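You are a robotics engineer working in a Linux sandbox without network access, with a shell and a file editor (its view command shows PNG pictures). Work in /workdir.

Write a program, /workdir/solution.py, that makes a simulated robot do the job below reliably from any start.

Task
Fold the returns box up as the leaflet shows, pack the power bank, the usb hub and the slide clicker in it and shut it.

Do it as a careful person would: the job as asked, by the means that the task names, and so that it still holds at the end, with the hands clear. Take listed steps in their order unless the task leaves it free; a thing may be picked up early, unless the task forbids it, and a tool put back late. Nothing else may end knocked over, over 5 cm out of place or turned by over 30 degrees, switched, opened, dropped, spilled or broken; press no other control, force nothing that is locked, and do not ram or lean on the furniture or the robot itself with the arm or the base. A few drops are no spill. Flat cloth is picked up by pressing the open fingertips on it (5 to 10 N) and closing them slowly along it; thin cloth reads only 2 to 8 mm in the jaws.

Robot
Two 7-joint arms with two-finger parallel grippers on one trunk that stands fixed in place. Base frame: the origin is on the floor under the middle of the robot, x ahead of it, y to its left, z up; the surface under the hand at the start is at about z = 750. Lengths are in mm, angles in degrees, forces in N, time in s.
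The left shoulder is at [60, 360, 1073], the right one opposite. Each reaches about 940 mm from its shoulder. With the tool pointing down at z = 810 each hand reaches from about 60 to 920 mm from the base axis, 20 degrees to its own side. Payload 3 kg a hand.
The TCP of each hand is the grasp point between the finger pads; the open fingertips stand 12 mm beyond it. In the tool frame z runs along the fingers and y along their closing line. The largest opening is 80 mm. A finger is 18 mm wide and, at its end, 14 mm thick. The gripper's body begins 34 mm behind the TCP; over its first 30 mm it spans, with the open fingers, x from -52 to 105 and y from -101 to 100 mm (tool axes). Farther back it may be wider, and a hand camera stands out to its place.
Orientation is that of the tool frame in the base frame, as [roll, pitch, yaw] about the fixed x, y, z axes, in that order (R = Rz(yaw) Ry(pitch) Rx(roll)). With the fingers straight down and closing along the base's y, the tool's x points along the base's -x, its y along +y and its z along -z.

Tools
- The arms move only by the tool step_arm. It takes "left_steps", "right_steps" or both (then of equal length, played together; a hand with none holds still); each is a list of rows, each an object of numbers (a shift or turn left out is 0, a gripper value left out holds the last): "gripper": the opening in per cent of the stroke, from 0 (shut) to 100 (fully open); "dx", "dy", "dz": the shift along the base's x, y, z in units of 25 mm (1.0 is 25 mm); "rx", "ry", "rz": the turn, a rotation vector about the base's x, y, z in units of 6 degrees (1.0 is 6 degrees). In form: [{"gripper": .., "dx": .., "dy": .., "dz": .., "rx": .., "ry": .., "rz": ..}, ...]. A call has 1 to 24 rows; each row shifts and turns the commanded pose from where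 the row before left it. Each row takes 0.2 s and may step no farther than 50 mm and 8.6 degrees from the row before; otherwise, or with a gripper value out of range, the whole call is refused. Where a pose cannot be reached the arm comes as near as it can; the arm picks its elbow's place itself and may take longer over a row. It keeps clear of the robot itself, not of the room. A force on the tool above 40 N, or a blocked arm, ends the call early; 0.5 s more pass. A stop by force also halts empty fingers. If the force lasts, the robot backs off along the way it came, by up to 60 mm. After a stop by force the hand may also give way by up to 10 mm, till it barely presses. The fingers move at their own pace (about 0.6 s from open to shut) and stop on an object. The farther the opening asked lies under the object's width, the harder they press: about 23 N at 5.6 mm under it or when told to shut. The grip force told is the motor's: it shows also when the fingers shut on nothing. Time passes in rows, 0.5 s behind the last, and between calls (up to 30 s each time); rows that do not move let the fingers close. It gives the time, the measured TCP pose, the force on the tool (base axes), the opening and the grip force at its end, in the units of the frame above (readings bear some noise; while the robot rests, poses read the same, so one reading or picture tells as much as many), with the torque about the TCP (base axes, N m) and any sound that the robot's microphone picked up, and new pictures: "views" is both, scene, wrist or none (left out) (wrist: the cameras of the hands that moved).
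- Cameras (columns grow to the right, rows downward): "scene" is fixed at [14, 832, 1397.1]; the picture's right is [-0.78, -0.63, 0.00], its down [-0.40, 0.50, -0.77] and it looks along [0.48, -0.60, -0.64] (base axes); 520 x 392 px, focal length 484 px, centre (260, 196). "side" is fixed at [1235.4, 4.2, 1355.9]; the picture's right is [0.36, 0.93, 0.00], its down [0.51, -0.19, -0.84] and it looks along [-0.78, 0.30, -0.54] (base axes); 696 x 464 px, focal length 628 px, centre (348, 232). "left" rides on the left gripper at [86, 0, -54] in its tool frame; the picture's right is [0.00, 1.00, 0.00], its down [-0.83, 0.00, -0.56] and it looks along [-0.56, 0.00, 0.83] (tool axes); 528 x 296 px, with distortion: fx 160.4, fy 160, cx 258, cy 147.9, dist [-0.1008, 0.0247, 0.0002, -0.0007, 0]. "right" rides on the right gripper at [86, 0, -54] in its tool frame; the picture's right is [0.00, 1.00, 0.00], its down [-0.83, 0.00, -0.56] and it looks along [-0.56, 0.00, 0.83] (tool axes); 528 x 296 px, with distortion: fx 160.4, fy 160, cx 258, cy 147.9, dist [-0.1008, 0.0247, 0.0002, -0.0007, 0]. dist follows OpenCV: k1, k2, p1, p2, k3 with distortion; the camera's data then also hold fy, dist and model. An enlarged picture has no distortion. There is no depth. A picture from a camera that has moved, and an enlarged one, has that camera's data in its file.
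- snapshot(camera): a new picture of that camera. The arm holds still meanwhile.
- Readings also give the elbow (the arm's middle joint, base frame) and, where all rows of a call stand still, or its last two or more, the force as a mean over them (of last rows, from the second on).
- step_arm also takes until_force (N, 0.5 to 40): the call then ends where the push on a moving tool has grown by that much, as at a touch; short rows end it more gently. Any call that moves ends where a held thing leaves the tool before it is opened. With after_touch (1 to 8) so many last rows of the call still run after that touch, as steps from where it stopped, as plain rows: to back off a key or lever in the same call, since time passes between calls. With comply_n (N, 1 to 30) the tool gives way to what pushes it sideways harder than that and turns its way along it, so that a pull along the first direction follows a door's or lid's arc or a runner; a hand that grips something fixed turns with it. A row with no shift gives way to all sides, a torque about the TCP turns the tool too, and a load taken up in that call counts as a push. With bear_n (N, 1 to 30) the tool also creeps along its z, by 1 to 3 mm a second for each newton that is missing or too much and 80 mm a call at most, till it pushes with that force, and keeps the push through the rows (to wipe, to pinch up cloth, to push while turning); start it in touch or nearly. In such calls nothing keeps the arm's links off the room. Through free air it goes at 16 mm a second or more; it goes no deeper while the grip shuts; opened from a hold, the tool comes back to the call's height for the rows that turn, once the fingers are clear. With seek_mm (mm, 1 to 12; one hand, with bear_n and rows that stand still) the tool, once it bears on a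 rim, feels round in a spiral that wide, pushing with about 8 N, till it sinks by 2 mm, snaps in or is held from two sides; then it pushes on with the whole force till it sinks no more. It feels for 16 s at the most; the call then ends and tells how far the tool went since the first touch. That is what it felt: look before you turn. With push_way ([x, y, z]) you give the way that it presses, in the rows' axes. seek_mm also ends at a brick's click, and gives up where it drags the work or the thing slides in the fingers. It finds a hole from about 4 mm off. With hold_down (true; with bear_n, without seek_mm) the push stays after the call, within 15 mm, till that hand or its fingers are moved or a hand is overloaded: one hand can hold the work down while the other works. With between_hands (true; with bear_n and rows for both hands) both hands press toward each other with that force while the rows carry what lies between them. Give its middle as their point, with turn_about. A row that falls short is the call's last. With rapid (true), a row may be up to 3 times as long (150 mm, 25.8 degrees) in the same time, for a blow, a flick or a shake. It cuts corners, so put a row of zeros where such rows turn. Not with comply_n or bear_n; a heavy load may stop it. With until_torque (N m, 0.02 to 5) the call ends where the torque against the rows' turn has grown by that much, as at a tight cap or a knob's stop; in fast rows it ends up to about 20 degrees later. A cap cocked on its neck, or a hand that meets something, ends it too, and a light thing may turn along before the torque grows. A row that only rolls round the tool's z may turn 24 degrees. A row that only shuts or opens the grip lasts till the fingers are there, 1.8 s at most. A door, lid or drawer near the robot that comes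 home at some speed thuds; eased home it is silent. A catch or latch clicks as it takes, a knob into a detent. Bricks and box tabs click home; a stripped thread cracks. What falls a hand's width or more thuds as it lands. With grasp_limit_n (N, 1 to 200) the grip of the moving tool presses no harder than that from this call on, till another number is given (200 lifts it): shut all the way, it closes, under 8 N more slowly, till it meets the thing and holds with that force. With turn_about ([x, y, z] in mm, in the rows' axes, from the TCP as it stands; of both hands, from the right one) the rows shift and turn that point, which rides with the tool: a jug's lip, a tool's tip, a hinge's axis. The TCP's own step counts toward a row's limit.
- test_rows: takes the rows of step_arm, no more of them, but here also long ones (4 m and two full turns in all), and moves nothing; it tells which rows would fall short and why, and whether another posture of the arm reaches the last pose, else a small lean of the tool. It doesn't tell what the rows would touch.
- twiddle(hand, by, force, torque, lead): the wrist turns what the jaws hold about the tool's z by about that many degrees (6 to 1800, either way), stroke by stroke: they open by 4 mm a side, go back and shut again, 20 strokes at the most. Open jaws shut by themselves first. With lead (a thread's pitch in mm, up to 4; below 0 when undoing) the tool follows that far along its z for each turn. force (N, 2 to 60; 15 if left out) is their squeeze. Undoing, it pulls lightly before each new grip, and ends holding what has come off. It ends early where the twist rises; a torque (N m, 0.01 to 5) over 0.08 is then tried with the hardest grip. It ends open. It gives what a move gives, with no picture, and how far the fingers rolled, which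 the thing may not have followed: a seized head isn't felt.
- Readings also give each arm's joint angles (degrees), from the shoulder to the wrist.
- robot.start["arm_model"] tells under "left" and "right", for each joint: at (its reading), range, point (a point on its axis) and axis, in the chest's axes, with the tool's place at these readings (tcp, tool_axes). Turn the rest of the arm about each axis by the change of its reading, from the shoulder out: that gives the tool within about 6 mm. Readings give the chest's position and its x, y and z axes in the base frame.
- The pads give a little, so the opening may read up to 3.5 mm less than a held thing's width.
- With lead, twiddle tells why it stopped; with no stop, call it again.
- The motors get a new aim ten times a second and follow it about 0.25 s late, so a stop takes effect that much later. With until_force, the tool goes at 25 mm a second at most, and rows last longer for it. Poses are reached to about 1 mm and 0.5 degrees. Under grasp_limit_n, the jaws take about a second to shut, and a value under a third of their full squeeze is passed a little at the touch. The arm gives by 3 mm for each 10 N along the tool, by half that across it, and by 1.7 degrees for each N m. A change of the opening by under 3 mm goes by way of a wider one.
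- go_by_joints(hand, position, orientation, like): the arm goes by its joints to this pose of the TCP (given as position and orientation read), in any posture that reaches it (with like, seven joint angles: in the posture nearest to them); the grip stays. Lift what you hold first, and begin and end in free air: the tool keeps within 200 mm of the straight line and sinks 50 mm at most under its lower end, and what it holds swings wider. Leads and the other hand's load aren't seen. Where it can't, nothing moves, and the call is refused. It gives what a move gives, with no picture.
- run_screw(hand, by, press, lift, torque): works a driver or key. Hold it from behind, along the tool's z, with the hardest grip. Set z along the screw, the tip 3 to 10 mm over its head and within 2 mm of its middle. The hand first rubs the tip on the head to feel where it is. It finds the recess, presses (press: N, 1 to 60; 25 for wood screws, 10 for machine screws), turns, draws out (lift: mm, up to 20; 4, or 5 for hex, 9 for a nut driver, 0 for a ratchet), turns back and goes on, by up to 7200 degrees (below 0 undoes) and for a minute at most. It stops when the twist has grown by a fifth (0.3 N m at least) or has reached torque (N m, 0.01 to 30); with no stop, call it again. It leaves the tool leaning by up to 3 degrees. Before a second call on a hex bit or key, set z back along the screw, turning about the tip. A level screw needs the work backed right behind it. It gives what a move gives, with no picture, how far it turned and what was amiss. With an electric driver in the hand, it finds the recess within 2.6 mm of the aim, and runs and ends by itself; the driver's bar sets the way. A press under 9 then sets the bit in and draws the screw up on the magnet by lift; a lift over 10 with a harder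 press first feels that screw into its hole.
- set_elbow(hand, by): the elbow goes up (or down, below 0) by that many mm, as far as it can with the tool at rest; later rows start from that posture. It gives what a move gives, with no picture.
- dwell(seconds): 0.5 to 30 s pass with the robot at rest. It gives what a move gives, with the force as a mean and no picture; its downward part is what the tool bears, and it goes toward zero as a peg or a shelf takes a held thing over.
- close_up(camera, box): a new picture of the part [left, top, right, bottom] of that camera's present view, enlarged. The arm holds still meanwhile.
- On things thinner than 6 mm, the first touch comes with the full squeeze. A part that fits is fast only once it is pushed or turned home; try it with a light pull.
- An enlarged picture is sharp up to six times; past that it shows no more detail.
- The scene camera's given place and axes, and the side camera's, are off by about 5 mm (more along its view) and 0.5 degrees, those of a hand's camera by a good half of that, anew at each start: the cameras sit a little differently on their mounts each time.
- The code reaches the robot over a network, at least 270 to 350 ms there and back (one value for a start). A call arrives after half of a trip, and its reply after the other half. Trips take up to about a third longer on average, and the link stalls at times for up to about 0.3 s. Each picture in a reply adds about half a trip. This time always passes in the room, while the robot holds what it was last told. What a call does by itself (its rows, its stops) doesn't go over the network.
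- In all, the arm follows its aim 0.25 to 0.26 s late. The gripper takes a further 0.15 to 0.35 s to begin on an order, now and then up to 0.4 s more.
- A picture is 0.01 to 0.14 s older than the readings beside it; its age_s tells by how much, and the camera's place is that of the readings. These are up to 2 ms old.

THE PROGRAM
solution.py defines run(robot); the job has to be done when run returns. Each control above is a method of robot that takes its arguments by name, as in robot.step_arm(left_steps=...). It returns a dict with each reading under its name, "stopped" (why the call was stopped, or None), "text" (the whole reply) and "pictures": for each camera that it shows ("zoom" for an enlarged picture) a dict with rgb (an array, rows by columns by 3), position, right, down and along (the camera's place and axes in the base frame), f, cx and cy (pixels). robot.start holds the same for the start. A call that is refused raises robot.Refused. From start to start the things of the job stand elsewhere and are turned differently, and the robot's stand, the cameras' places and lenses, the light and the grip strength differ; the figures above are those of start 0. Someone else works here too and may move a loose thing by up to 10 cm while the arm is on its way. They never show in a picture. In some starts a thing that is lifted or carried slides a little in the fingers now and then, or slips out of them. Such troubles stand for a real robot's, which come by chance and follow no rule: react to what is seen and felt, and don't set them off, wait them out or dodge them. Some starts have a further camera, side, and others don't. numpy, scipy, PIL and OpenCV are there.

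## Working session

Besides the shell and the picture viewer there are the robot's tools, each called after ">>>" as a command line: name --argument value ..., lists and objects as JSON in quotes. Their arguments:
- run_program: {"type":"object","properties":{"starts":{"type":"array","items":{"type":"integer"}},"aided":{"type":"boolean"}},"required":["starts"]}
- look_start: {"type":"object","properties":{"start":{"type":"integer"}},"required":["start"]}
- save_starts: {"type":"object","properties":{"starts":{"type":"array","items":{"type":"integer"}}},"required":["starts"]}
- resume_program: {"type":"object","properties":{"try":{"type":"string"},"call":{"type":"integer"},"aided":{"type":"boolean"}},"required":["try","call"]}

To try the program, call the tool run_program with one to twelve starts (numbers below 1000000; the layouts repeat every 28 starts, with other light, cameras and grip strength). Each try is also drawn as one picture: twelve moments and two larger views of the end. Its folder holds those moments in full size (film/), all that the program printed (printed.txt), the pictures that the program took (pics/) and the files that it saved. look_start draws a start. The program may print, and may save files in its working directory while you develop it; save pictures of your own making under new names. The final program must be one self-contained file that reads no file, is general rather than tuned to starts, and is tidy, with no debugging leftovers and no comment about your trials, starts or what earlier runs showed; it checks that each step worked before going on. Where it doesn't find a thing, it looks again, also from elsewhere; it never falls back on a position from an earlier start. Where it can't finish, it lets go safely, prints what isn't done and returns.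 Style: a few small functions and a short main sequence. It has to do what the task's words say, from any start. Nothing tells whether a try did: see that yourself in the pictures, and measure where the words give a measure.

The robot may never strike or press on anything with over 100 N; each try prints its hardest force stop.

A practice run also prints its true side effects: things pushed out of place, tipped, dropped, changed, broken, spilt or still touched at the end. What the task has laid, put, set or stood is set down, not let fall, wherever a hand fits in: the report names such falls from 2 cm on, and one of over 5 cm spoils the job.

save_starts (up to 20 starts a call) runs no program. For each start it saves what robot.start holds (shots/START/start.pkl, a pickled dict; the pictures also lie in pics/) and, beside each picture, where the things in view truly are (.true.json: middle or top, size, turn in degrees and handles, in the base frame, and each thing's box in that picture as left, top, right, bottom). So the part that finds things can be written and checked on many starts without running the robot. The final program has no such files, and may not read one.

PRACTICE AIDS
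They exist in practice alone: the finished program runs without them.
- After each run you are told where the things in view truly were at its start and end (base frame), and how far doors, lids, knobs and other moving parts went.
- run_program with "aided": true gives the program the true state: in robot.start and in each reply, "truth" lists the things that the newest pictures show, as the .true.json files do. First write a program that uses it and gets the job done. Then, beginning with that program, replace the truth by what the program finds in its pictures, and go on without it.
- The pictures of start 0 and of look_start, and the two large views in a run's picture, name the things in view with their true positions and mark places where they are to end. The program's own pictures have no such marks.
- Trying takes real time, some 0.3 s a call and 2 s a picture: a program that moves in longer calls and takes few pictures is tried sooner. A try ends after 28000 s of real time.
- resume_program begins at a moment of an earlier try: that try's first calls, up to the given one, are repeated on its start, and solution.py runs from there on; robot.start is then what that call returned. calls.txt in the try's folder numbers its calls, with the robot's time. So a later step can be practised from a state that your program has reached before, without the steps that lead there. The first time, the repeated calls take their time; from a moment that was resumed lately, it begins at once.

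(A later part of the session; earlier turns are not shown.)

>>> run_program --starts '[7,9,11,0,8]' --aided true

```text
start 7: the program ran to its end; ended at 1298 s after 494 calls; force stops 1, the hardest at 40 N; side effects: usb hub on the floor; usb hub was dropped, not set down; picture: runs/064_start7/film.png
truly, at the start (base frame, mm): returns box middle [705.0, 333.0, 751.0], turned -4.0 degrees; power bank middle [700.0, 49.0, 760.0], turned 137.0 degrees; returns box inside top [705.0, 335.0, 753.0], turned -4.0 degrees; usb hub middle [683.0, -108.0, 759.0], turned 33.0 degrees; slide clicker middle [798.0, -98.0, 760.0], turned 151.0 degrees; returns box left back ear middle [586.0, 444.0, 751.0], turned to 0.0 degrees (shut 90.0, open 0.0); returns box left side middle [578.0, 343.0, 751.0], turned to 0.0 degrees (shut 90.0, open 0.0); returns box left lid wing middle [604.0, 544.0, 751.0], turned to 0.0 degrees (shut 90.0, open 0.0); returns box back wall middle [713.0, 435.0, 751.0], turned to -0.0 degrees (shut 90.0, open 0.0); returns box left front ear middle [570.0, 241.0, 751.0], turned to -0.0 degrees (shut 90.0, open 0.0); returns box lid middle [720.0, 532.0, 751.0], turned to 0.0 degrees (shut 90.0, open 0.0); returns box front wall middle [697.0, 231.0, 751.0], turned to -0.0 degrees (shut 90.0, open 0.0); returns box lid flap middle [727.0, 624.0, 751.0], turned to 0.0 degrees (shut 90.0, open 0.0); returns box wall top middle [695.0, 202.0, 751.0], turned to -0.0 degrees (shut 90.0, open 0.0); returns box inner wall middle [692.0, 174.0, 751.0], turned to -0.0 degrees (shut 90.0, open 0.0); returns box right back ear middle [839.0, 425.0, 751.0], turned to 0.0 degrees (shut 90.0, open 0.0)
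truly, at the end (base frame, mm): returns box middle [592.0, 26.0, 751.0], turned -3.0 degrees; power bank middle [548.0, 33.0, 763.0], turned 177.0 degrees; returns box inside top [592.0, 28.0, 753.0], turned -3.0 degrees; usb hub middle [559.0, -48.0, 17.0], turned 133.0 degrees; slide clicker middle [712.0, -331.0, 760.0], turned -180.0 degrees; returns box wall top middle [588.0, -47.0, 803.0], turned to 86.3 degrees (shut 90.0, open 0.0); returns box left front ear middle [516.0, -43.0, 777.0], turned to 89.6 degrees (shut 90.0, open 0.0); returns box left side middle [490.0, 31.0, 777.0], turned to 89.5 degrees (shut 90.0, open 0.0); returns box front wall middle [588.0, -51.0, 777.0], turned to 89.4 degrees (shut 90.0, open 0.0); returns box inner wall middle [588.0, -43.0, 778.0], turned to 92.9 degrees (shut 90.0, open 0.0); returns box left lid wing middle [492.0, 169.0, 860.0], turned to 59.8 degrees (shut 90.0, open 0.0); returns box lid flap middle [601.0, 193.0, 916.0], turned to 103.6 degrees (shut 90.0, open 0.0); returns box right front ear middle [661.0, -51.0, 777.0], turned to 89.6 degrees (shut 90.0, open 0.0); returns box left back ear middle [523.0, 103.0, 777.0], turned to 90.0 degrees (shut 90.0, open 0.0); returns box lid middle [600.0, 176.0, 849.0], turned to 13.0 degrees (shut 90.0, open 0.0); returns box right side middle [694.0, 21.0, 777.0], turned to 89.1 degrees (shut 90.0, open 0.0)
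truly, parts that move: returns box left back ear turns from 90 (shut) to 0 (open) degrees: 0 at the start, -39.6 to 151.5 on the way, 90 at the end; returns box left side turns from 90 (shut) to 0 (open) degrees: 0 at the start, 0 to 149.4 on the way, 89.5 at the end; returns box left lid wing turns from 90 (shut) to 0 (open) degrees: 0 at the start, -0.9 to 102.7 on the way, 59.8 at the end; returns box back wall turns from 90 (shut) to 0 (open) degrees: -0 at the start, -0.6 to 45.4 on the way, 45.4 at the end; returns box left front ear turns from 90 (shut) to 0 (open) degrees: -0 at the start, -39.6 to 151.1 on the way, 89.6 at the end; returns box lid turns from 90 (shut) to 0 (open) degrees: 0 at the start, -0.3 to 28.3 on the way, 13 at the end; returns box front wall turns from 90 (shut) to 0 (open) degrees: -0 at the start, -0.9 to 90.5 on the way, 89.4 at the end; returns box lid flap turns from 90 (shut) to 0 (open) degrees: 0 at the start, 0 to 172 on the way, 103.6 at the end
slide_blank: stopped in row 9 (right hand): the force on the tool passed its limit at 40 N (the readings are from after the stop);
roll_front: forced
carry: stopped in row 10 (right hand): the held thing left the tool; the commanded pose is now the measured one
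pack: the usb hub is not to be seen
Not done: the box is not packed, not shut.

start 9: the program ran to its end; ended at 838 s after 320 calls; force stops 2, the hardest at 40 N; side effects: none; picture: runs/064_start9/film.png
truly, at the start (base frame, mm): returns box middle [448.0, 176.0, 751.0], turned 24.0 degrees; power bank middle [367.0, -133.0, 760.0], turned 86.0 degrees; returns box inside top [447.0, 177.0, 753.0], turned 24.0 degrees; usb hub middle [468.0, -219.0, 759.0], turned -77.0 degrees; slide clicker middle [584.0, -98.0, 760.0], turned -168.0 degrees; returns box right side middle [564.0, 228.0, 751.0], turned to 0.0 degrees (shut 90.0, open 0.0); returns box right back ear middle [521.0, 321.0, 751.0], turned to 0.0 degrees (shut 90.0, open 0.0); returns box back wall middle [406.0, 269.0, 751.0], turned to -0.0 degrees (shut 90.0, open 0.0); returns box right front ear middle [606.0, 135.0, 751.0], turned to -0.0 degrees (shut 90.0, open 0.0); returns box front wall middle [490.0, 83.0, 751.0], turned to -0.0 degrees (shut 90.0, open 0.0); returns box right lid wing middle [470.0, 408.0, 751.0], turned to 0.0 degrees (shut 90.0, open 0.0); returns box inner wall middle [514.0, 31.0, 751.0], turned to -0.0 degrees (shut 90.0, open 0.0); returns box wall top middle [502.0, 56.0, 751.0], turned to -0.0 degrees (shut 90.0, open 0.0); returns box lid middle [365.0, 357.0, 751.0], turned to -0.0 degrees (shut 90.0, open 0.0); returns box left side middle [332.0, 123.0, 751.0], turned to 0.0 degrees (shut 90.0, open 0.0); returns box left front ear middle [375.0, 30.0, 751.0], turned to -0.0 degrees (shut 90.0, open 0.0)
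truly, at the end (base frame, mm): returns box middle [390.0, 66.0, 751.0], turned 1.0 degrees; power bank middle [381.0, -332.0, 760.0], turned 180.0 degrees; returns box inside top [390.0, 67.0, 753.0], turned 1.0 degrees; usb hub middle [468.0, -332.0, 759.0], turned -90.0 degrees; slide clicker middle [562.0, -333.0, 760.0], turned 180.0 degrees
truly, parts that move: returns box right side turns from 90 (shut) to 0 (open) degrees: 0 at the start, 0 to 152.1 on the way, 90 at the end; returns box right back ear turns from 90 (shut) to 0 (open) degrees: 0 at the start, -50 to 150.8 on the way, 89 at the end; returns box back wall turns from 90 (shut) to 0 (open) degrees: -0 at the start, -1 to 8.7 on the way, 0.1 at the end; returns box right front ear turns from 90 (shut) to 0 (open) degrees: -0 at the start, -50 to 151.1 on the way, 89.3 at the end; returns box front wall turns from 90 (shut) to 0 (open) degrees: -0 at the start, -3.3 to 90.5 on the way, 52.1 at the end; returns box right lid wing turns from 90 (shut) to 0 (open) degrees: 0 at the start, -0.1 to 38 on the way, 16.2 at the end; returns box inner wall turns from 90 (shut) to 0 (open) degrees: -0 at the start, -0 to 51.1 on the way, 26.1 at the end; returns box wall top turns from 90 (shut) to 0 (open) degrees: -0 at the start, -0.3 to 98.2 on the way, 57.3 at the end
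roll_front: right hand out of reach, approached as far as the arm can: row 1 (row 1: the arm would meet the other arm; short by 4.
roll_front: stopped in row 20 (left hand): the force on the tool passed its limit at 40 N (the readings are from after the stop); 
roll_front: stopped in row 21 (left hand): the force on the tool passed its limit at 40 N (the readings are from after the stop); 
roll_front: right hand out of reach, approached as far as the arm can: row 1 (row 1: the arm would meet the other arm; short by 2.
fold_up: the front wall's tabs did not click home
Not done: the box is not folded up, not packed, not shut.

start 11: the program ran to its end; ended at 1292 s after 472 calls; force stops 0; side effects: none; picture: runs/064_start11/film.png
truly, at the start (base frame, mm): returns box middle [575.0, 242.0, 751.0], turned 15.0 degrees; power bank middle [444.0, -135.0, 760.0], turned 85.0 degrees; returns box inside top [575.0, 244.0, 753.0], turned 15.0 degrees; usb hub middle [739.0, -1.0, 759.0], turned -53.0 degrees; slide clicker middle [638.0, -137.0, 760.0], turned 76.0 degrees; returns box left side middle [453.0, 209.0, 751.0], turned to 0.0 degrees (shut 90.0, open 0.0); returns box left back ear middle [426.0, 307.0, 751.0], turned to 0.0 degrees (shut 90.0, open 0.0); returns box back wall middle [548.0, 341.0, 751.0], turned to -0.0 degrees (shut 90.0, open 0.0); returns box left front ear middle [480.0, 110.0, 751.0], turned to -0.0 degrees (shut 90.0, open 0.0); returns box front wall middle [602.0, 144.0, 751.0], turned to -0.0 degrees (shut 90.0, open 0.0); returns box left lid wing middle [409.0, 407.0, 751.0], turned to 0.0 degrees (shut 90.0, open 0.0); returns box wall top middle [610.0, 116.0, 751.0], turned to -0.0 degrees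 (shut 90.0, open 0.0); returns box lid middle [522.0, 434.0, 751.0], turned to 0.0 degrees (shut 90.0, open 0.0); returns box inner wall middle [617.0, 88.0, 751.0], turned to -0.0 degrees (shut 90.0, open 0.0); returns box right side middle [698.0, 276.0, 751.0], turned to 0.0 degrees (shut 90.0, open 0.0); returns box right back ear middle [671.0, 374.0, 751.0], turned to 0.0 degrees (shut 90.0, open 0.0)
truly, at the end (base frame, mm): returns box middle [488.0, 1.0, 751.0], turned -90.0 degrees; power bank middle [490.0, 66.0, 763.0], turned 90.0 degrees; returns box inside top [490.0, 1.0, 753.0], turned -90.0 degrees; usb hub middle [492.0, 6.0, 762.0], turned 180.0 degrees; slide clicker middle [489.0, -51.0, 763.0], turned 90.0 degrees; returns box right lid wing middle [491.0, -97.0, 782.0], turned to 87.9 degrees (shut 90.0, open 0.0); returns box right side middle [488.0, -101.0, 777.0], turned to 89.3 degrees (shut 90.0, open 0.0); returns box right front ear middle [415.0, -71.0, 777.0], turned to 89.6 degrees (shut 90.0, open 0.0); returns box right back ear middle [561.0, -73.0, 777.0], turned to 90.1 degrees (shut 90.0, open 0.0); returns box wall top middle [415.0, 1.0, 803.0], turned to 87.6 degrees (shut 90.0, open 0.0); returns box lid middle [495.0, 1.0, 802.0], turned to 92.2 degrees (shut 90.0, open 0.0); returns box lid flap middle [428.0, 1.0, 780.0], turned to 101.8 degrees (shut 90.0, open 0.0); returns box inner wall middle [419.0, 1.0, 778.0], turned to 91.6 degrees (shut 90.0, open 0.0); returns box front wall middle [412.0, 1.0, 777.0], turned to 89.4 degrees (shut 90.0, open 0.0)
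truly, parts that move: returns box left side turns from 90 (shut) to 0 (open) degrees: 0 at the start, 0 to 149.9 on the way, 89.6 at the end; returns box left back ear turns from 90 (shut) to 0 (open) degrees: 0 at the start, -41.6 to 150.8 on the way, 89.9 at the end; returns box back wall turns from 90 (shut) to 0 (open) degrees: -0 at the start, -0.8 to 45.1 on the way, 44 at the end; returns box left front ear turns from 90 (shut) to 0 (open) degrees: -0 at the start, -41.6 to 151.5 on the way, 89.6 at the end; returns box front wall turns from 90 (shut) to 0 (open) degrees: -0 at the start, -2.9 to 90.5 on the way, 89.4 at the end; returns box left lid wing turns from 90 (shut) to 0 (open) degrees: 0 at the start, 0 to 98.1 on the way, 87.9 at the end; returns box wall top turns from 90 (shut) to 0 (open) degrees: -0 at the start, -0.1 to 98.1 on the way, 87.6 at the end; returns box lid turns from 90 (shut) to 0 (open) degrees: 0 at the start, -0.2 to 92.2 on the way, 92.2 at the end
The box is folded up, packed and shut.

start 0: the program ran to its end; ended at 1274 s after 484 calls; force stops 0; side effects: none; picture: runs/064_start0/film.png
truly, at the start (base frame, mm): returns box middle [491.0, 329.0, 751.0], turned -21.0 degrees; power bank middle [508.0, 2.0, 760.0], turned -39.0 degrees; returns box inside top [491.0, 331.0, 753.0], turned -21.0 degrees; usb hub middle [661.0, 117.0, 759.0], turned 81.0 degrees; slide clicker middle [629.0, 3.0, 760.0], turned -115.0 degrees; returns box left side middle [372.0, 376.0, 751.0], turned to 0.0 degrees (shut 90.0, open 0.0); returns box left back ear middle [410.0, 471.0, 751.0], turned to 0.0 degrees (shut 90.0, open 0.0); returns box back wall middle [528.0, 425.0, 751.0], turned to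 -0.0 degrees (shut 90.0, open 0.0); returns box left front ear middle [335.0, 281.0, 751.0], turned to -0.0 degrees (shut 90.0, open 0.0); returns box left lid wing middle [456.0, 560.0, 751.0], turned to 0.0 degrees (shut 90.0, open 0.0); returns box lid middle [564.0, 515.0, 751.0], turned to 0.0 degrees (shut 90.0, open 0.0); returns box front wall middle [453.0, 234.0, 751.0], turned to -0.0 degrees (shut 90.0, open 0.0); returns box right front ear middle [571.0, 188.0, 751.0], turned to -0.0 degrees (shut 90.0, open 0.0); returns box wall top middle [443.0, 207.0, 751.0], turned to -0.0 degrees (shut 90.0, open 0.0); returns box inner wall middle [432.0, 181.0, 751.0], turned to -0.0 degrees (shut 90.0, open 0.0); returns box right side middle [609.0, 283.0, 751.0], turned to 0.0 degrees (shut 90.0, open 0.0)
truly, at the end (base frame, mm): returns box middle [435.0, 3.0, 751.0], turned -89.0 degrees; power bank middle [437.0, 68.0, 763.0], turned -89.0 degrees; returns box inside top [437.0, 3.0, 753.0], turned -89.0 degrees; usb hub middle [440.0, 8.0, 762.0], turned 1.0 degrees; slide clicker middle [441.0, -49.0, 763.0], turned -88.0 degrees; returns box right lid wing middle [438.0, -95.0, 783.0], turned to 87.9 degrees (shut 90.0, open 0.0); returns box right side middle [437.0, -99.0, 777.0], turned to 89.8 degrees (shut 90.0, open 0.0); returns box right back ear middle [510.0, -69.0, 777.0], turned to 90.0 degrees (shut 90.0, open 0.0); returns box right front ear middle [363.0, -71.0, 777.0], turned to 89.6 degrees (shut 90.0, open 0.0); returns box lid middle [440.0, 3.0, 803.0], turned to 89.2 degrees (shut 90.0, open 0.0); returns box wall top middle [362.0, 2.0, 803.0], turned to 89.1 degrees (shut 90.0, open 0.0); returns box lid flap middle [373.0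, 2.0, 783.0], turned to 103.3 degrees (shut 90.0, open 0.0); returns box inner wall middle [366.0, 2.0, 778.0], turned to 90.1 degrees (shut 90.0, open 0.0)
truly, parts that move: returns box left side turns from 90 (shut) to 0 (open) degrees: 0 at the start, 0 to 150.4 on the way, 89.9 at the end; returns box left back ear turns from 90 (shut) to 0 (open) degrees: 0 at the start, -43.7 to 152 on the way, 90 at the end; returns box back wall turns from 90 (shut) to 0 (open) degrees: -0 at the start, -0.1 to 44.7 on the way, 44 at the end; returns box left front ear turns from 90 (shut) to 0 (open) degrees: -0 at the start, -43.8 to 151.1 on the way, 89.6 at the end; returns box left lid wing turns from 90 (shut) to 0 (open) degrees: 0 at the start, 0 to 98.1 on the way, 88 at the end; returns box lid turns from 90 (shut) to 0 (open) degrees: 0 at the start, -0.1 to 89.2 on the way, 89.2 at the end; returns box front wall turns from 90 (shut) to 0 (open) degrees: -0 at the start, -1.5 to 90.5 on the way, 89.4 at the end; returns box right front ear turns from 90 (shut) to 0 (open) degrees: -0 at the start, -45.8 to 150.7 on the way, 89.6 at the end
The box is folded up, packed and shut.

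start 8: the program ran to its end; ended at 1334 s after 515 calls; force stops 0; side effects: none; picture: runs/064_start8/film.png
truly, at the start (base frame, mm): returns box middle [704.0, 194.0, 751.0], turned -1.0 degrees; power bank middle [481.0, -118.0, 760.0], turned 20.0 degrees; returns box inside top [704.0, 196.0, 753.0], turned -1.0 degrees; usb hub middle [605.0, -81.0, 759.0], turned -60.0 degrees; slide clicker middle [799.0, -72.0, 760.0], turned 72.0 degrees; returns box left back ear middle [579.0, 298.0, 751.0], turned to 0.0 degrees (shut 90.0, open 0.0); returns box left lid wing middle [591.0, 398.0, 751.0], turned to 0.0 degrees (shut 90.0, open 0.0); returns box back wall middle [706.0, 296.0, 751.0], turned to -0.0 degrees (shut 90.0, open 0.0); returns box lid middle [707.0, 393.0, 751.0], turned to 0.0 degrees (shut 90.0, open 0.0); returns box left side middle [577.0, 196.0, 751.0], turned to 0.0 degrees (shut 90.0, open 0.0); returns box lid flap middle [709.0, 486.0, 751.0], turned to 0.0 degrees (shut 90.0, open 0.0); returns box right lid wing middle [824.0, 395.0, 751.0], turned to 0.0 degrees (shut 90.0, open 0.0); returns box left front ear middle [576.0, 93.0, 751.0], turned to -0.0 degrees (shut 90.0, open 0.0); returns box right back ear middle [833.0, 294.0, 751.0], turned to 0.0 degrees (shut 90.0, open 0.0); returns box front wall middle [703.0, 92.0, 751.0], turned to -0.0 degrees (shut 90.0, open 0.0); returns box inner wall middle [702.0, 35.0, 751.0], turned to -0.0 degrees (shut 90.0, open 0.0)
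truly, at the end (base frame, mm): returns box middle [539.0, 2.0, 751.0], turned -89.0 degrees; power bank middle [543.0, 66.0, 763.0], turned -89.0 degrees; returns box inside top [541.0, 2.0, 753.0], turned -89.0 degrees; usb hub middle [541.0, 7.0, 762.0], turned -179.0 degrees; slide clicker middle [543.0, -50.0, 763.0], turned 92.0 degrees; returns box right lid wing middle [543.0, -96.0, 784.0], turned to 87.8 degrees (shut 90.0, open 0.0); returns box right side middle [541.0, -100.0, 777.0], turned to 89.3 degrees (shut 90.0, open 0.0); returns box right front ear middle [467.0, -72.0, 777.0], turned to 89.6 degrees (shut 90.0, open 0.0); returns box wall top middle [466.0, 0.0, 803.0], turned to 83.6 degrees (shut 90.0, open 0.0); returns box lid middle [544.0, 2.0, 803.0], turned to 89.1 degrees (shut 90.0, open 0.0); returns box right back ear middle [614.0, -70.0, 777.0], turned to 90.0 degrees (shut 90.0, open 0.0); returns box lid flap middle [476.0, 0.0, 783.0], turned to 99.5 degrees (shut 90.0, open 0.0); returns box inner wall middle [469.0, 0.0, 778.0], turned to 95.5 degrees (shut 90.0, open 0.0); returns box front wall middle [462.0, 0.0, 777.0], turned to 89.5 degrees (shut 90.0, open 0.0)
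truly, parts that move: returns box left back ear turns from 90 (shut) to 0 (open) degrees: 0 at the start, -47.5 to 150.9 on the way, 90 at the end; returns box left lid wing turns from 90 (shut) to 0 (open) degrees: 0 at the start, 0 to 101 on the way, 87.9 at the end; returns box back wall turns from 90 (shut) to 0 (open) degrees: -0 at the start, -0.6 to 45.6 on the way, 44.7 at the end; returns box lid turns from 90 (shut) to 0 (open) degrees: 0 at the start, -0.7 to 89.1 on the way, 89.1 at the end; returns box left side turns from 90 (shut) to 0 (open) degrees: 0 at the start, 0 to 151.4 on the way, 89.8 at the end; returns box lid flap turns from 90 (shut) to 0 (open) degrees: 0 at the start, 0 to 165.9 on the way, 99.5 at the end; returns box right lid wing turns from 90 (shut) to 0 (open) degrees: 0 at the start, -0.1 to 100.1 on the way, 87.8 at the end; returns box left front ear turns from 90 (shut) to 0 (open) degrees: -0 at the start, -47.5 to 151.4 on the way, 89.6 at the end
carry: stopped in row 9 (right hand): the held thing left the tool; the commanded pose is now the measured one
The box is folded up, packed and shut.
```

```bash
cd /workdir; ls; wc -l src/*.py; ls -d runs/* 2>/dev/null | tail -12; cat pr.sh; cat mk.sh
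```

```text
__pycache__
ck
dev
geo.py
mk.sh
mont.py
pics
pr.sh
runs
shots
solution.py
src
src_063
start0
summ.py
v
  304 src/a_core.py
  283 src/b_vision.py
  322 src/c_steps.py
  209 src/d_main.py
 1118 total
runs/061_start9
runs/062_start0
runs/063_start0
runs/063_start12
runs/063_start17
runs/063_start7
runs/063_start9
runs/064_start0
runs/064_start11
runs/064_start7
runs/064_start8
runs/064_start9
#!/bin/sh
# pr.sh RUNPREFIX [from-pattern] [width]
for d in runs/$1*; do echo $d; sed -e "s/'//g" -e 's/\.0,/,/g; s/  */ /g' $(ls $d/out.txt $d/printed.txt 2>/dev/null | head -1) | sed -n "/${2:-.}/,\$p" | cut -c1-${3:-170}; done
#!/bin/bash
cat "$@" > /workdir/solution.py && python3 -m py_compile /workdir/solution.py
```

```bash
cd /workdir; cat src/a_core.py
```

```text
"""Folds the returns box, packs the three items in it and shuts it.

Places on the box are given as (u, v, z) from the middle of its base: u across it, v toward
its lid, z up from the table. While it is folded, its "near" side faces the robot.
"""
import math
from collections import namedtuple

import cv2
import numpy as np
from scipy.spatial.transform import Rotation

TABLE = 750.0
X, Y, Z = np.eye(3)
HANDS = ("left", "right")
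HARD = 200


class Trouble(Exception):
    """A step did not go as planned."""


# ---------------------------------------------------------------- geometry

def vec(*values):
    return np.array(values, float)


def cos_sin(degrees):
    return vec(math.cos(math.radians(degrees)), math.sin(math.radians(degrees)))


def heading(way):
    return math.degrees(math.atan2(way[1], way[0]))


def turn(axis, degrees):
    return Rotation.from_rotvec(np.divide(axis, np.linalg.norm(axis)) * math.radians(degrees)).as_matrix()


def upright(yaw, lean=(0, 0)):
    """Fingers down, the camera looking toward yaw, the wrist leaning by so many degrees toward x and y."""
    axes = turn(Z, yaw) @ np.diag([-1.0, 1.0, -1.0])
    amount = math.hypot(*lean)
    return turn([-lean[1], lean[0], 0], amount) @ axes if amount else axes


class Pose:
    """Place and axes of a hand's TCP, with the opening in mm (None keeps it)."""

    def __init__(self, point, axes, gap=None):
        self.point, self.axes, self.gap = np.asarray(point, float), axes, gap

    def shifted(self, by):
        return Pose(self.point + by, self.axes, self.gap)

    def opened(self, gap):
        return Pose(self.point, self.axes, gap)

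    def swung(self, centre, axis, degrees):
        rotation = turn(axis, degrees)
        return Pose(centre + rotation @ (self.point - centre), rotation @ self.axes, self.gap)


class Frame:
    """A frame that lies on the table."""

    def __init__(self, x, y, yaw):
        self.origin, self.yaw, self.axes = vec(x, y, TABLE), yaw, turn(Z, yaw)

    def point(self, *local):
        return self.origin + self.axes @ vec(*local)

    def local(self, point):
        return (point - self.origin) @ self.axes

    def child(self, x, y, yaw=0):
        return Frame(*self.point(x, y, 0)[:2], self.yaw + yaw)

    def toward(self, goal, share):
        x, y, _ = self.origin + share * (goal.origin - self.origin)
        return Frame(x, y, self.yaw + share * (goal.yaw - self.yaw))

    def tip(self, local, axes, gap=None, edge=0):
        """The pose that has the fingertips' middle (or their edge, along the tool's x) there."""
        return Pose(self.point(*(vec(*local) - axes @ vec(edge, 0, 12))), self.axes @ axes, gap)

    def touch(self, local, axes, gap, way):
        """The pose that has the fingertips' foremost edge or corner, in that way, there."""
        corners = np.array([[x, y, 12] for x in (-9, 9) for y in (-14 - gap / 2, 14 + gap / 2)]) @ axes.T
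        foremost = corners[corners @ way > max(corners @ way) - 0.5].mean(0)
        return Pose(self.point(*(vec(*local) - foremost)), self.axes @ axes, gap)


# ---------------------------------------------------------------- arms

class Arms:
    """Moves the hands through poses and keeps the newest readings."""

    def __init__(self, robot):
        self.robot, self.reading = robot, robot.start
        self.aim, self.clicks = {}, 0
        self.sync(*HANDS)

    def call(self, control, **arguments):
        try:
            reply = getattr(self.robot, control)(**arguments)
        except self.robot.Refused as refusal:
            self.sync(*HANDS)
            raise Trouble(str(refusal))
        if "left_position" in reply:
            self.reading = reply
        self.clicks += sum(line.count("click") for line in reply["text"].split("\n") if line.startswith("heard"))
        return reply

    def pose(self, hand):
        axes = Rotation.from_euler("xyz", self.reading[hand + "_orientation"], degrees=True)
        return Pose(self.reading[hand + "_position"], axes.as_matrix())

    def force(self, hand):
        return vec(*self.reading[hand + "_wrist_force"])

    def gap(self, hand):
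        return self.reading[hand + "_opening"]

    def sync(self, *hands):
        self.aim.update({hand: self.pose(hand) for hand in hands})

    def wait(self, seconds):
        self.call("dwell", seconds=seconds)

    def rows(self, ways, mm, deg):
        """The rows that take each hand through its poses, the hands keeping step."""
        rows = {hand: [] for hand in ways}
        for k in range(max(map(len, ways.values()))):
            legs = {}
            for hand, way in ways.items():
                start, goal = self.aim[hand], way[min(k, len(way) - 1)]
                spin = Rotation.from_matrix(goal.axes @ start.axes.T).as_rotvec(degrees=True)
                legs[hand] = (goal.point - start.point, spin, goal.gap)
                self.aim[hand] = goal
            count = max(1, *(math.ceil(max(np.linalg.norm(shift) / mm, np.linalg.norm(spin) / deg))
                             for shift, spin, _ in legs.values()))
            for hand, (shift, spin, gap) in legs.items():
                row = dict(zip(("dx", "dy", "dz", "rx", "ry", "rz"), (np.r_[shift / 25, spin / 6] / count).tolist()))
                if gap is not None:
                    row["gripper"] = float(np.clip(gap / 0.8, 0, 100))
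                rows[hand] += [row] * count
        return rows

    def move(self, mm=40, deg=8, rest=0, until=None, grip=None, **ways):
        """Takes each named hand through its pose or poses; true if it ended at a touch of `until` newtons."""
        limits = {name: force for name, force in (("until_force", until), ("grasp_limit_n", grip)) if force}
        ways = {hand: way if isinstance(way, list) else [way] for hand, way in ways.items()}
        rows = {hand: steps + [{"dx": 0.0}] * rest for hand, steps in self.rows(ways, mm, deg).items()}
        for first in range(0, max(map(len, rows.values())), 24):
            steps = {hand + "_steps": steps[first:first + 24] for hand, steps in rows.items()}
            reply = self.call("step_arm", **steps, **limits)
            short = [line for line in reply["text"].split("\n") if "out of reach" in line]
            if "as much as was asked" in (reply["stopped"] or ""):
                self.sync(*ways)
                return True
            if reply["stopped"] or short:
                self.sync(*HANDS)
                raise Trouble(reply["stopped"] or short[0])
        return False

    def follow(self, stages, **how):
        """Moves both hands through a list of pairs of poses."""
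        self.move(**how, **{hand: [stage[hand] for stage in stages] for hand in HANDS})

    def travel(self, over=90, exact=True, **goals):
        """Up to this height over the table, across, and down to poses in free air."""
        ways = {}
        for hand, goal in goals.items():
            start, height = self.aim[hand], TABLE + over + 12
            up, across = (np.r_[end.point[:2], max(end.point[2], height)] for end in (start, goal))
            yaw = (wrist_yaw(hand, start.axes) + wrist_yaw(hand, goal.axes)) / 2
            ways[hand] = [Pose(up, start.axes), Pose((up + across) / 2, upright(yaw), goal.gap),
                          Pose(across, goal.axes, goal.gap), goal]
        self.move(rest=1, **ways)
        if exact:
            self.correct(*goals)

    def correct(self, *hands):
        """Makes up for what the hands stand short of their poses."""
        goals = {hand: self.aim[hand] for hand in hands}
        self.sync(*hands)
        self.move(**goals)

    def bear(self, hand, force):
        """Lowers a hand that is in touch till it pushes down with about that force."""
        for _ in range(3):
            missing = force - self.force(hand)[2]
            if missing < 2:
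                break
            self.move(mm=1.5, rest=2, **{hand: self.aim[hand].shifted(-Z * min(missing, 12) / 2.8)})

    def let_go(self, hand, gap=40):
        self.move(rest=3, grip=HARD, **{hand: self.aim[hand].opened(gap)})
        self.move(mm=15, **{hand: self.aim[hand].shifted(45 * Z)})

    def unwind(self):
        """Brings both arms, with the hands where they are, into the elbow-up posture from which they reach best."""
        for hand in HANDS:
            position, orientation, joints = (self.reading[f"{hand}_{name}"] for name in ("position", "orientation", "joint angles"))
            self.call("go_by_joints", hand=hand, position=position, orientation=orientation, like=[0, -25, 0, 130, 0, *joints[5:]])
        self.sync(*HANDS)

    def back_off(self):
        """After trouble: eases both grips and draws the hands back and up."""
        for hand in HANDS:
            try:
                self.move(rest=3, grip=HARD, **{hand: self.aim[hand].opened(self.gap(hand) + 16)})
                back = self.aim[hand].shifted(-25 * self.aim[hand].axes[:, 2])
                self.move(mm=6, **{hand: [back, back.shifted(35 * Z)]})
            except Trouble as trouble:
                print(f"The {hand} hand could not back off: {trouble}")


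def wrist_yaw(hand, axes):
    """The yaw of these axes, within the range that this hand's wrist turns through."""
    lowest = -265 if hand == "left" else -95
    yaw = heading((axes[0, 0] - axes[1, 1], axes[1, 0] + axes[0, 1])) + 180
    return (yaw - lowest) % 360 + lowest


# ---------------------------------------------------------------- the things

SIDE, WALL, EAR, WING, FLAP, HIGH = 101.6, 76.5, 73.2, 97.0, 270.6, 51.1

# A tint is the log of red over green and of green over blue, less the table's.
Item = namedtuple("Item", "name length width height chamfer tint")
ITEMS = (Item("power bank", 92, 44, 20, 3, vec(-0.36, -0.47)),
         Item("usb hub", 96, 34, 19, 2, vec(-0.027, -0.087)),
         Item("slide clicker", 100, 36, 20, 9, vec(0.8, 0.02)))


def cut_blank():
    """Each panel's parent, the way outward from its crease, and its flat outline, which starts on the crease."""
    def band(v0, v1, half0, half1):
        return [(-half0, v0), (half0, v0), (half1, v1), (-half1, v1)]

    panels = {"base": (None, Y, band(-WALL, WALL, SIDE, SIDE)),
              "front wall": ("base", -Y, band(-WALL, -127.6, 103, 103)),
              "wall top": ("front wall", -Y, band(-127.6, -134.4, 100, 100)),
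              "inner wall": ("wall top", -Y, band(-134.4, -185, 99.5, 96)),
              "back wall": ("base", Y, band(WALL, 127.7, 103, 103)),
              "lid": ("back wall", Y, band(127.7, FLAP, 98, 98)),
              "flap": ("lid", Y, band(FLAP, 313, 92, 81))}
    side = np.array([(SIDE, -73.5), (SIDE, 73.5), (153, 73.5), (153, -73.5)])
    wing = np.array([(WING, 134), (108, 137), (118, 143), (131, 158), (141, 181), (141, 247), (WING, 263)])
    ear = np.array([(105, EAR), (151, EAR), (151, 112), (141, 132), (105, 132)])
    for name, u in (("near", -1), ("far", 1)):
        panels[name + " side"] = ("base", u * X, side * (u, 1))
        panels[name + " wing"] = ("lid", u * X, wing * (u, 1))
        for end, v in (("front", -1), ("back", 1)):
            panels[f"{name} {end} ear"] = (name + " side", v * Y, ear * (u, v))
    return panels


PANELS = cut_blank()


def prism(outline, height):
    return np.array([(x, y, z) for z in (0, height) for x, y in outline])


def item_solid(item, place, floor=0):
    """The item's corners, drawn in a little for its rounded edges."""
    x, y, cut = item.length / 2 - 1.2, item.width / 2 - 1.2, item.chamfer
    outline = [(a * corner[0], b * corner[1]) for a in (-1, 1) for b in (-1, 1) for corner in ((x - cut, y), (x, y - cut))]
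    return prism(outline, item.height - 1) @ place.axes.T + place.point(0, 0, floor)


class Box(Frame):
    """The box's place and, by each panel's name, the angle of its crease."""

    def __init__(self, x, y, yaw, angles=None):
        super().__init__(x, y, yaw)
        self.angles = {**dict.fromkeys(PANELS, 0.0), **(angles or {})}

    def __getitem__(self, panel):
        return self.angles[panel]

    def changed(self, angles=None, place=None):
        place = place or self
        return Box(*place.origin[:2], place.yaw, {**self.angles, **(angles or {})})

    def height(self):
        return np.vstack(self.solids())[:, 2].max() - TABLE

    def holds(self, points):
        return (abs(self.local(points))[:, :2] < (SIDE + 4, WALL + 4)).all()

    def solids(self):
        """The corners of every panel, in the base frame."""
        placed, solids = {None: (self.axes, self.origin)}, []
        for name, (parent, outward, outline) in PANELS.items():
            axes, origin = placed[parent]
            fold, crease = turn((outward[1], -outward[0], 0), self[name]), vec(*outline[0], 1.5)
            placed[name] = axes @ fold, origin + axes @ (crease - fold @ crease)
            solids.append(prism(outline, 3) @ placed[name][0].T + placed[name][1])
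        return solids
```

```bash
cd /workdir; cat src/d_main.py
```

```text
# ---------------------------------------------------------------- the items

SHOULDER = vec(60, -360, TABLE)


def within_reach(eyes, place):
    """Whether an upright hand gets there, and keeps clear of the leaflet."""
    x, y, _ = place.origin
    return np.linalg.norm(place.origin - SHOULDER) < 770 and (x < eyes.edge + 345 or y < -110)


def draw_in(arms, place):
    """Drags an item toward the robot under the fingertips of a leaning hand."""
    track = Frame(*place.origin[:2], heading(SHOULDER - place.origin))
    track = Frame(*place.point(25 * place.axes[:, 0] @ track.axes[:, 0], 0, 0)[:2], track.yaw)
    length = max(70, np.linalg.norm(place.origin - SHOULDER) - 730)
    arms.travel(60, right=track.touch((0, 0, 30), upright(0, (33, 0)), 0, -Z))
    if arms.move(mm=1, until=4, right=arms.aim["right"].shifted(-17 * Z)):
        arms.bear("right", 7)
        arms.move(mm=2, right=arms.aim["right"].shifted(length * track.axes[:, 0]))
    arms.move(mm=10, right=arms.aim["right"].shifted(40 * Z))


def hover(arms, eyes, item):
    """Brings the right hand over the item, wherever it has got to, and returns its place."""
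    for _ in range(8):
        place = eyes.places[item.name]
        if not within_reach(eyes, place):
            draw_in(arms, place)
            eyes.find(item)
            continue
        arms.travel(right=place.tip((0, 0, 46), upright(0), 76))
        seen, match = fit_item([eyes.shoot("right", item_solid(item, place))], item, place)
        eyes.places[item.name] = seen
        if match < 0.4:
            eyes.find(item)
        elif np.linalg.norm(seen.origin - place.origin) < 10 and abs(seen.yaw - place.yaw) < 12:
            return seen
    raise Trouble(f"the hand does not get over the {item.name}")


def carry(arms, eyes, item, goal, over, floor=0, nudge=0):
    """Picks the item up and sets it down at the goal, then nudges it to the goal's left."""
    place = hover(arms, eyes, item)
    arms.move(rest=2, right=place.tip((0, 0, 32), upright(0), item.width + 22))
    if arms.move(mm=5, until=10, right=place.tip((0, 0, 7), upright(0))):
        raise Trouble(f"the fingers met something beside the {item.name}")
    arms.move(rest=4, right=arms.aim["right"].opened(0))
    width = arms.gap("right")
    if not 12 < width < item.width + 5:
        raise Trouble(f"the {item.name} is not in the fingers")
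    arms.travel(over, right=goal.tip((0, 0, floor + 32), upright(0)))
    down, aside = goal.tip((0, 0, floor + 6.5), upright(0)), nudge * goal.axes[:, 1]
    arms.move(mm=4, rest=1, until=12, right=down)
    if nudge and arms.pose("right").point[2] < down.point[2] + 5:
        down = arms.aim["right"]
        arms.move(mm=3, rest=1, right=[down.shifted(by) for by in (1.5 * Z, 1.5 * Z + aside, aside)])
    if abs(arms.gap("right") - width) > 6:
        raise Trouble(f"the {item.name} has left the fingers")
    arms.let_go("right", width + 6)
    eyes.places[item.name] = goal


def free_spot(eyes, item):
    """A place at the table's right end with room for the item and the fingers."""
    others = np.array([place.point(x, 0, 0) for name, place in eyes.places.items() if name != item.name for x in (-35, 0, 35)])
    for x in np.arange(max(eyes.edge + 60, 380), 810, 10):
        spot = Frame(x, -330, 90)
        if (abs(spot.local(others)[:, :2]) > (90, 84)).any(1).all():
            return spot
    raise Trouble(f"there is no room to put the {item.name} aside")


# ---------------------------------------------------------------- the job

# Each step, and for each crease that it moves, the least angle that will do and the usual one.
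TRAY = ((raise_far_panels, {"far side": (9, 17), "far wing": (9, 17)}),
        (fold_near_side, {"near side": (82, 90), "near front ear": (-90, -25), "near back ear": (-90, -25)}),
        (fold_far_side, {"far side": (82, 90), "far front ear": (-90, -25), "far back ear": (-90, -25)}),
        (fold_front_ears, {"near front ear": (60, 90), "far front ear": (60, 90)}),
        (fold_back_ears, {"near back ear": (60, 90), "far back ear": (60, 90)}),
        (raise_front, {"front wall": (18, 35)}))
WINGS = ((fold_far_wing, {"far wing": (45, 58)}),
         (fold_near_wing, {"near wing": (45, 58)}))
LID = ((raise_flap, {"flap": (11, 18)}),
       (fold_flap, {"flap": (96, 102)}),
       (raise_lid, {"back wall": (12, 23), "lid": (-20, 2)}),
       (crease_lid, {"back wall": (36, 46), "lid": (0, 13)}))
SHUT = ((tuck_lid, {"back wall": (75, 88), "lid": (60, 75), "near wing": (75, 88), "far wing": (75, 88)}),
        (press_lid, {"lid": (84, 90)}))


def attempt(step, arms, *arguments):
    """Takes a step, and backs off if it goes wrong; true if it ran to its end."""
    try:
        step(arms, *arguments)
        return True
    except Trouble as trouble:
        print(f"{step.__name__}: {trouble}")
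        arms.back_off()
        return False


def handle(arms, eyes, item, *how):
    for _ in range(5):
        if attempt(carry, arms, eyes, item, *how):
            return
        eyes.find(item)
        if eyes.box["wall top"] > 45 and eyes.box.holds(item_solid(item, eyes.places[item.name])):
            return
    raise Trouble(f"the {item.name} could not be moved")


def clear_table(arms, eyes):
    for item in sorted(ITEMS, key=lambda item: eyes.places[item.name].origin[0]):
        if eyes.places[item.name].origin[1] > -300:
            handle(arms, eyes, item, free_spot(eyes, item), 38)
    eyes.look()


def slide(arms, eyes, goal, slack):
    """Slides the box, flat or folded, to within so many mm of the goal."""
    for _ in range(6):
        along, across, _ = abs(goal.local(eyes.box.origin))
        if along < slack and across < 25 and abs(eyes.box.yaw - goal.yaw) < slack / 3:
            return
        attempt(slide_tray if eyes.box["wall top"] > 45 else slide_blank, arms, eyes.box, goal)
        eyes.box = eyes.box.changed(place=goal)
        eyes.look()
    raise Trouble("the box could not be slid into place")


def edge_place(eyes):
    """Where the box's near side and near wing overhang the table's edge."""
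    return Frame(eyes.edge + np.interp(eyes.edge, [400, 480], [110, 90]), np.interp(eyes.edge, [267, 330, 400, 480], [-25, 0, 30, 55]), 0)


def work(arms, eyes, steps, place=None):
    """Takes each step, with the box at that place, and again if its creases are not seen to stand as they should."""
    for step, creases in steps:
        for _ in range(3):
            corners = eyes.box.point(-141, -45, 0), eyes.box.point(-141, 220, 0)
            if step in (fold_near_side, fold_near_wing) and corners[step is fold_near_wing][0] > eyes.edge - 10:
                slide(arms, eyes, edge_place(eyes), 7)
            if place:
                slide(arms, eyes, place, 18)
            attempt(step, arms, eyes.box)
            eyes.look({panel: usual for panel, (_, usual) in creases.items()})
            if all(eyes.box[panel] >= least for panel, (least, _) in creases.items()):
                break
        else:
            raise Trouble(f"{step.__name__.replace('_', ' ')} did not work")


def prepare(arms, eyes):
    eyes.find_all()
    clear_table(arms, eyes)
    slide(arms, eyes, edge_place(eyes), 20)
    eyes.calibrate()
    slide(arms, eyes, edge_place(eyes), 7)


def lock_front(arms, eyes):
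    for _ in range(4):
        attempt(roll_front, arms, eyes.box)
        eyes.look({"front wall": 90, "wall top": 80, "inner wall": 100})
        if eyes.box["front wall"] > 80:
            attempt(seat_tabs, arms, eyes.box)
            eyes.look({"front wall": 90, "wall top": 86, "inner wall": 94})
            if arms.clicks >= 2 and eyes.box["front wall"] > 80:
                return
    raise Trouble("the front wall's tabs did not click home")


def fold_up(arms, eyes):
    work(arms, eyes, TRAY)
    lock_front(arms, eyes)
    work(arms, eyes, WINGS)
    work(arms, eyes, LID, Frame(np.clip(470, eyes.edge + 115, eyes.edge + 175), 25, -3))


def pack(arms, eyes):
    inside = []
    for _ in range(3):
        for item, u, nudge in zip(ITEMS, (-47, 18, 52), (0, 23, 0)):
            if item not in inside:
                handle(arms, eyes, item, eyes.box.child(u, 2, 90), 68, 3, nudge)
                eyes.look()
        inside = eyes.packed()
        if len(inside) == len(ITEMS):
            return
    raise Trouble("not all three items lie in the box")


def shut(arms, eyes):
    work(arms, eyes, SHUT, Frame(max(eyes.edge + 115, 420), 0, -90))


def run(robot):
    arms = Arms(robot)
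    eyes = Eyes(arms)
    stages = [(prepare, "laid out"), (fold_up, "folded up"), (pack, "packed"), (shut, "shut")]
    for k, (stage, _) in enumerate(stages):
        if not attempt(stage, arms, eyes):
            print("Not done: the box is not " + ", not ".join(state for _, state in stages[k:]) + ".")
            return
    print("The box is folded up, packed and shut.")
```

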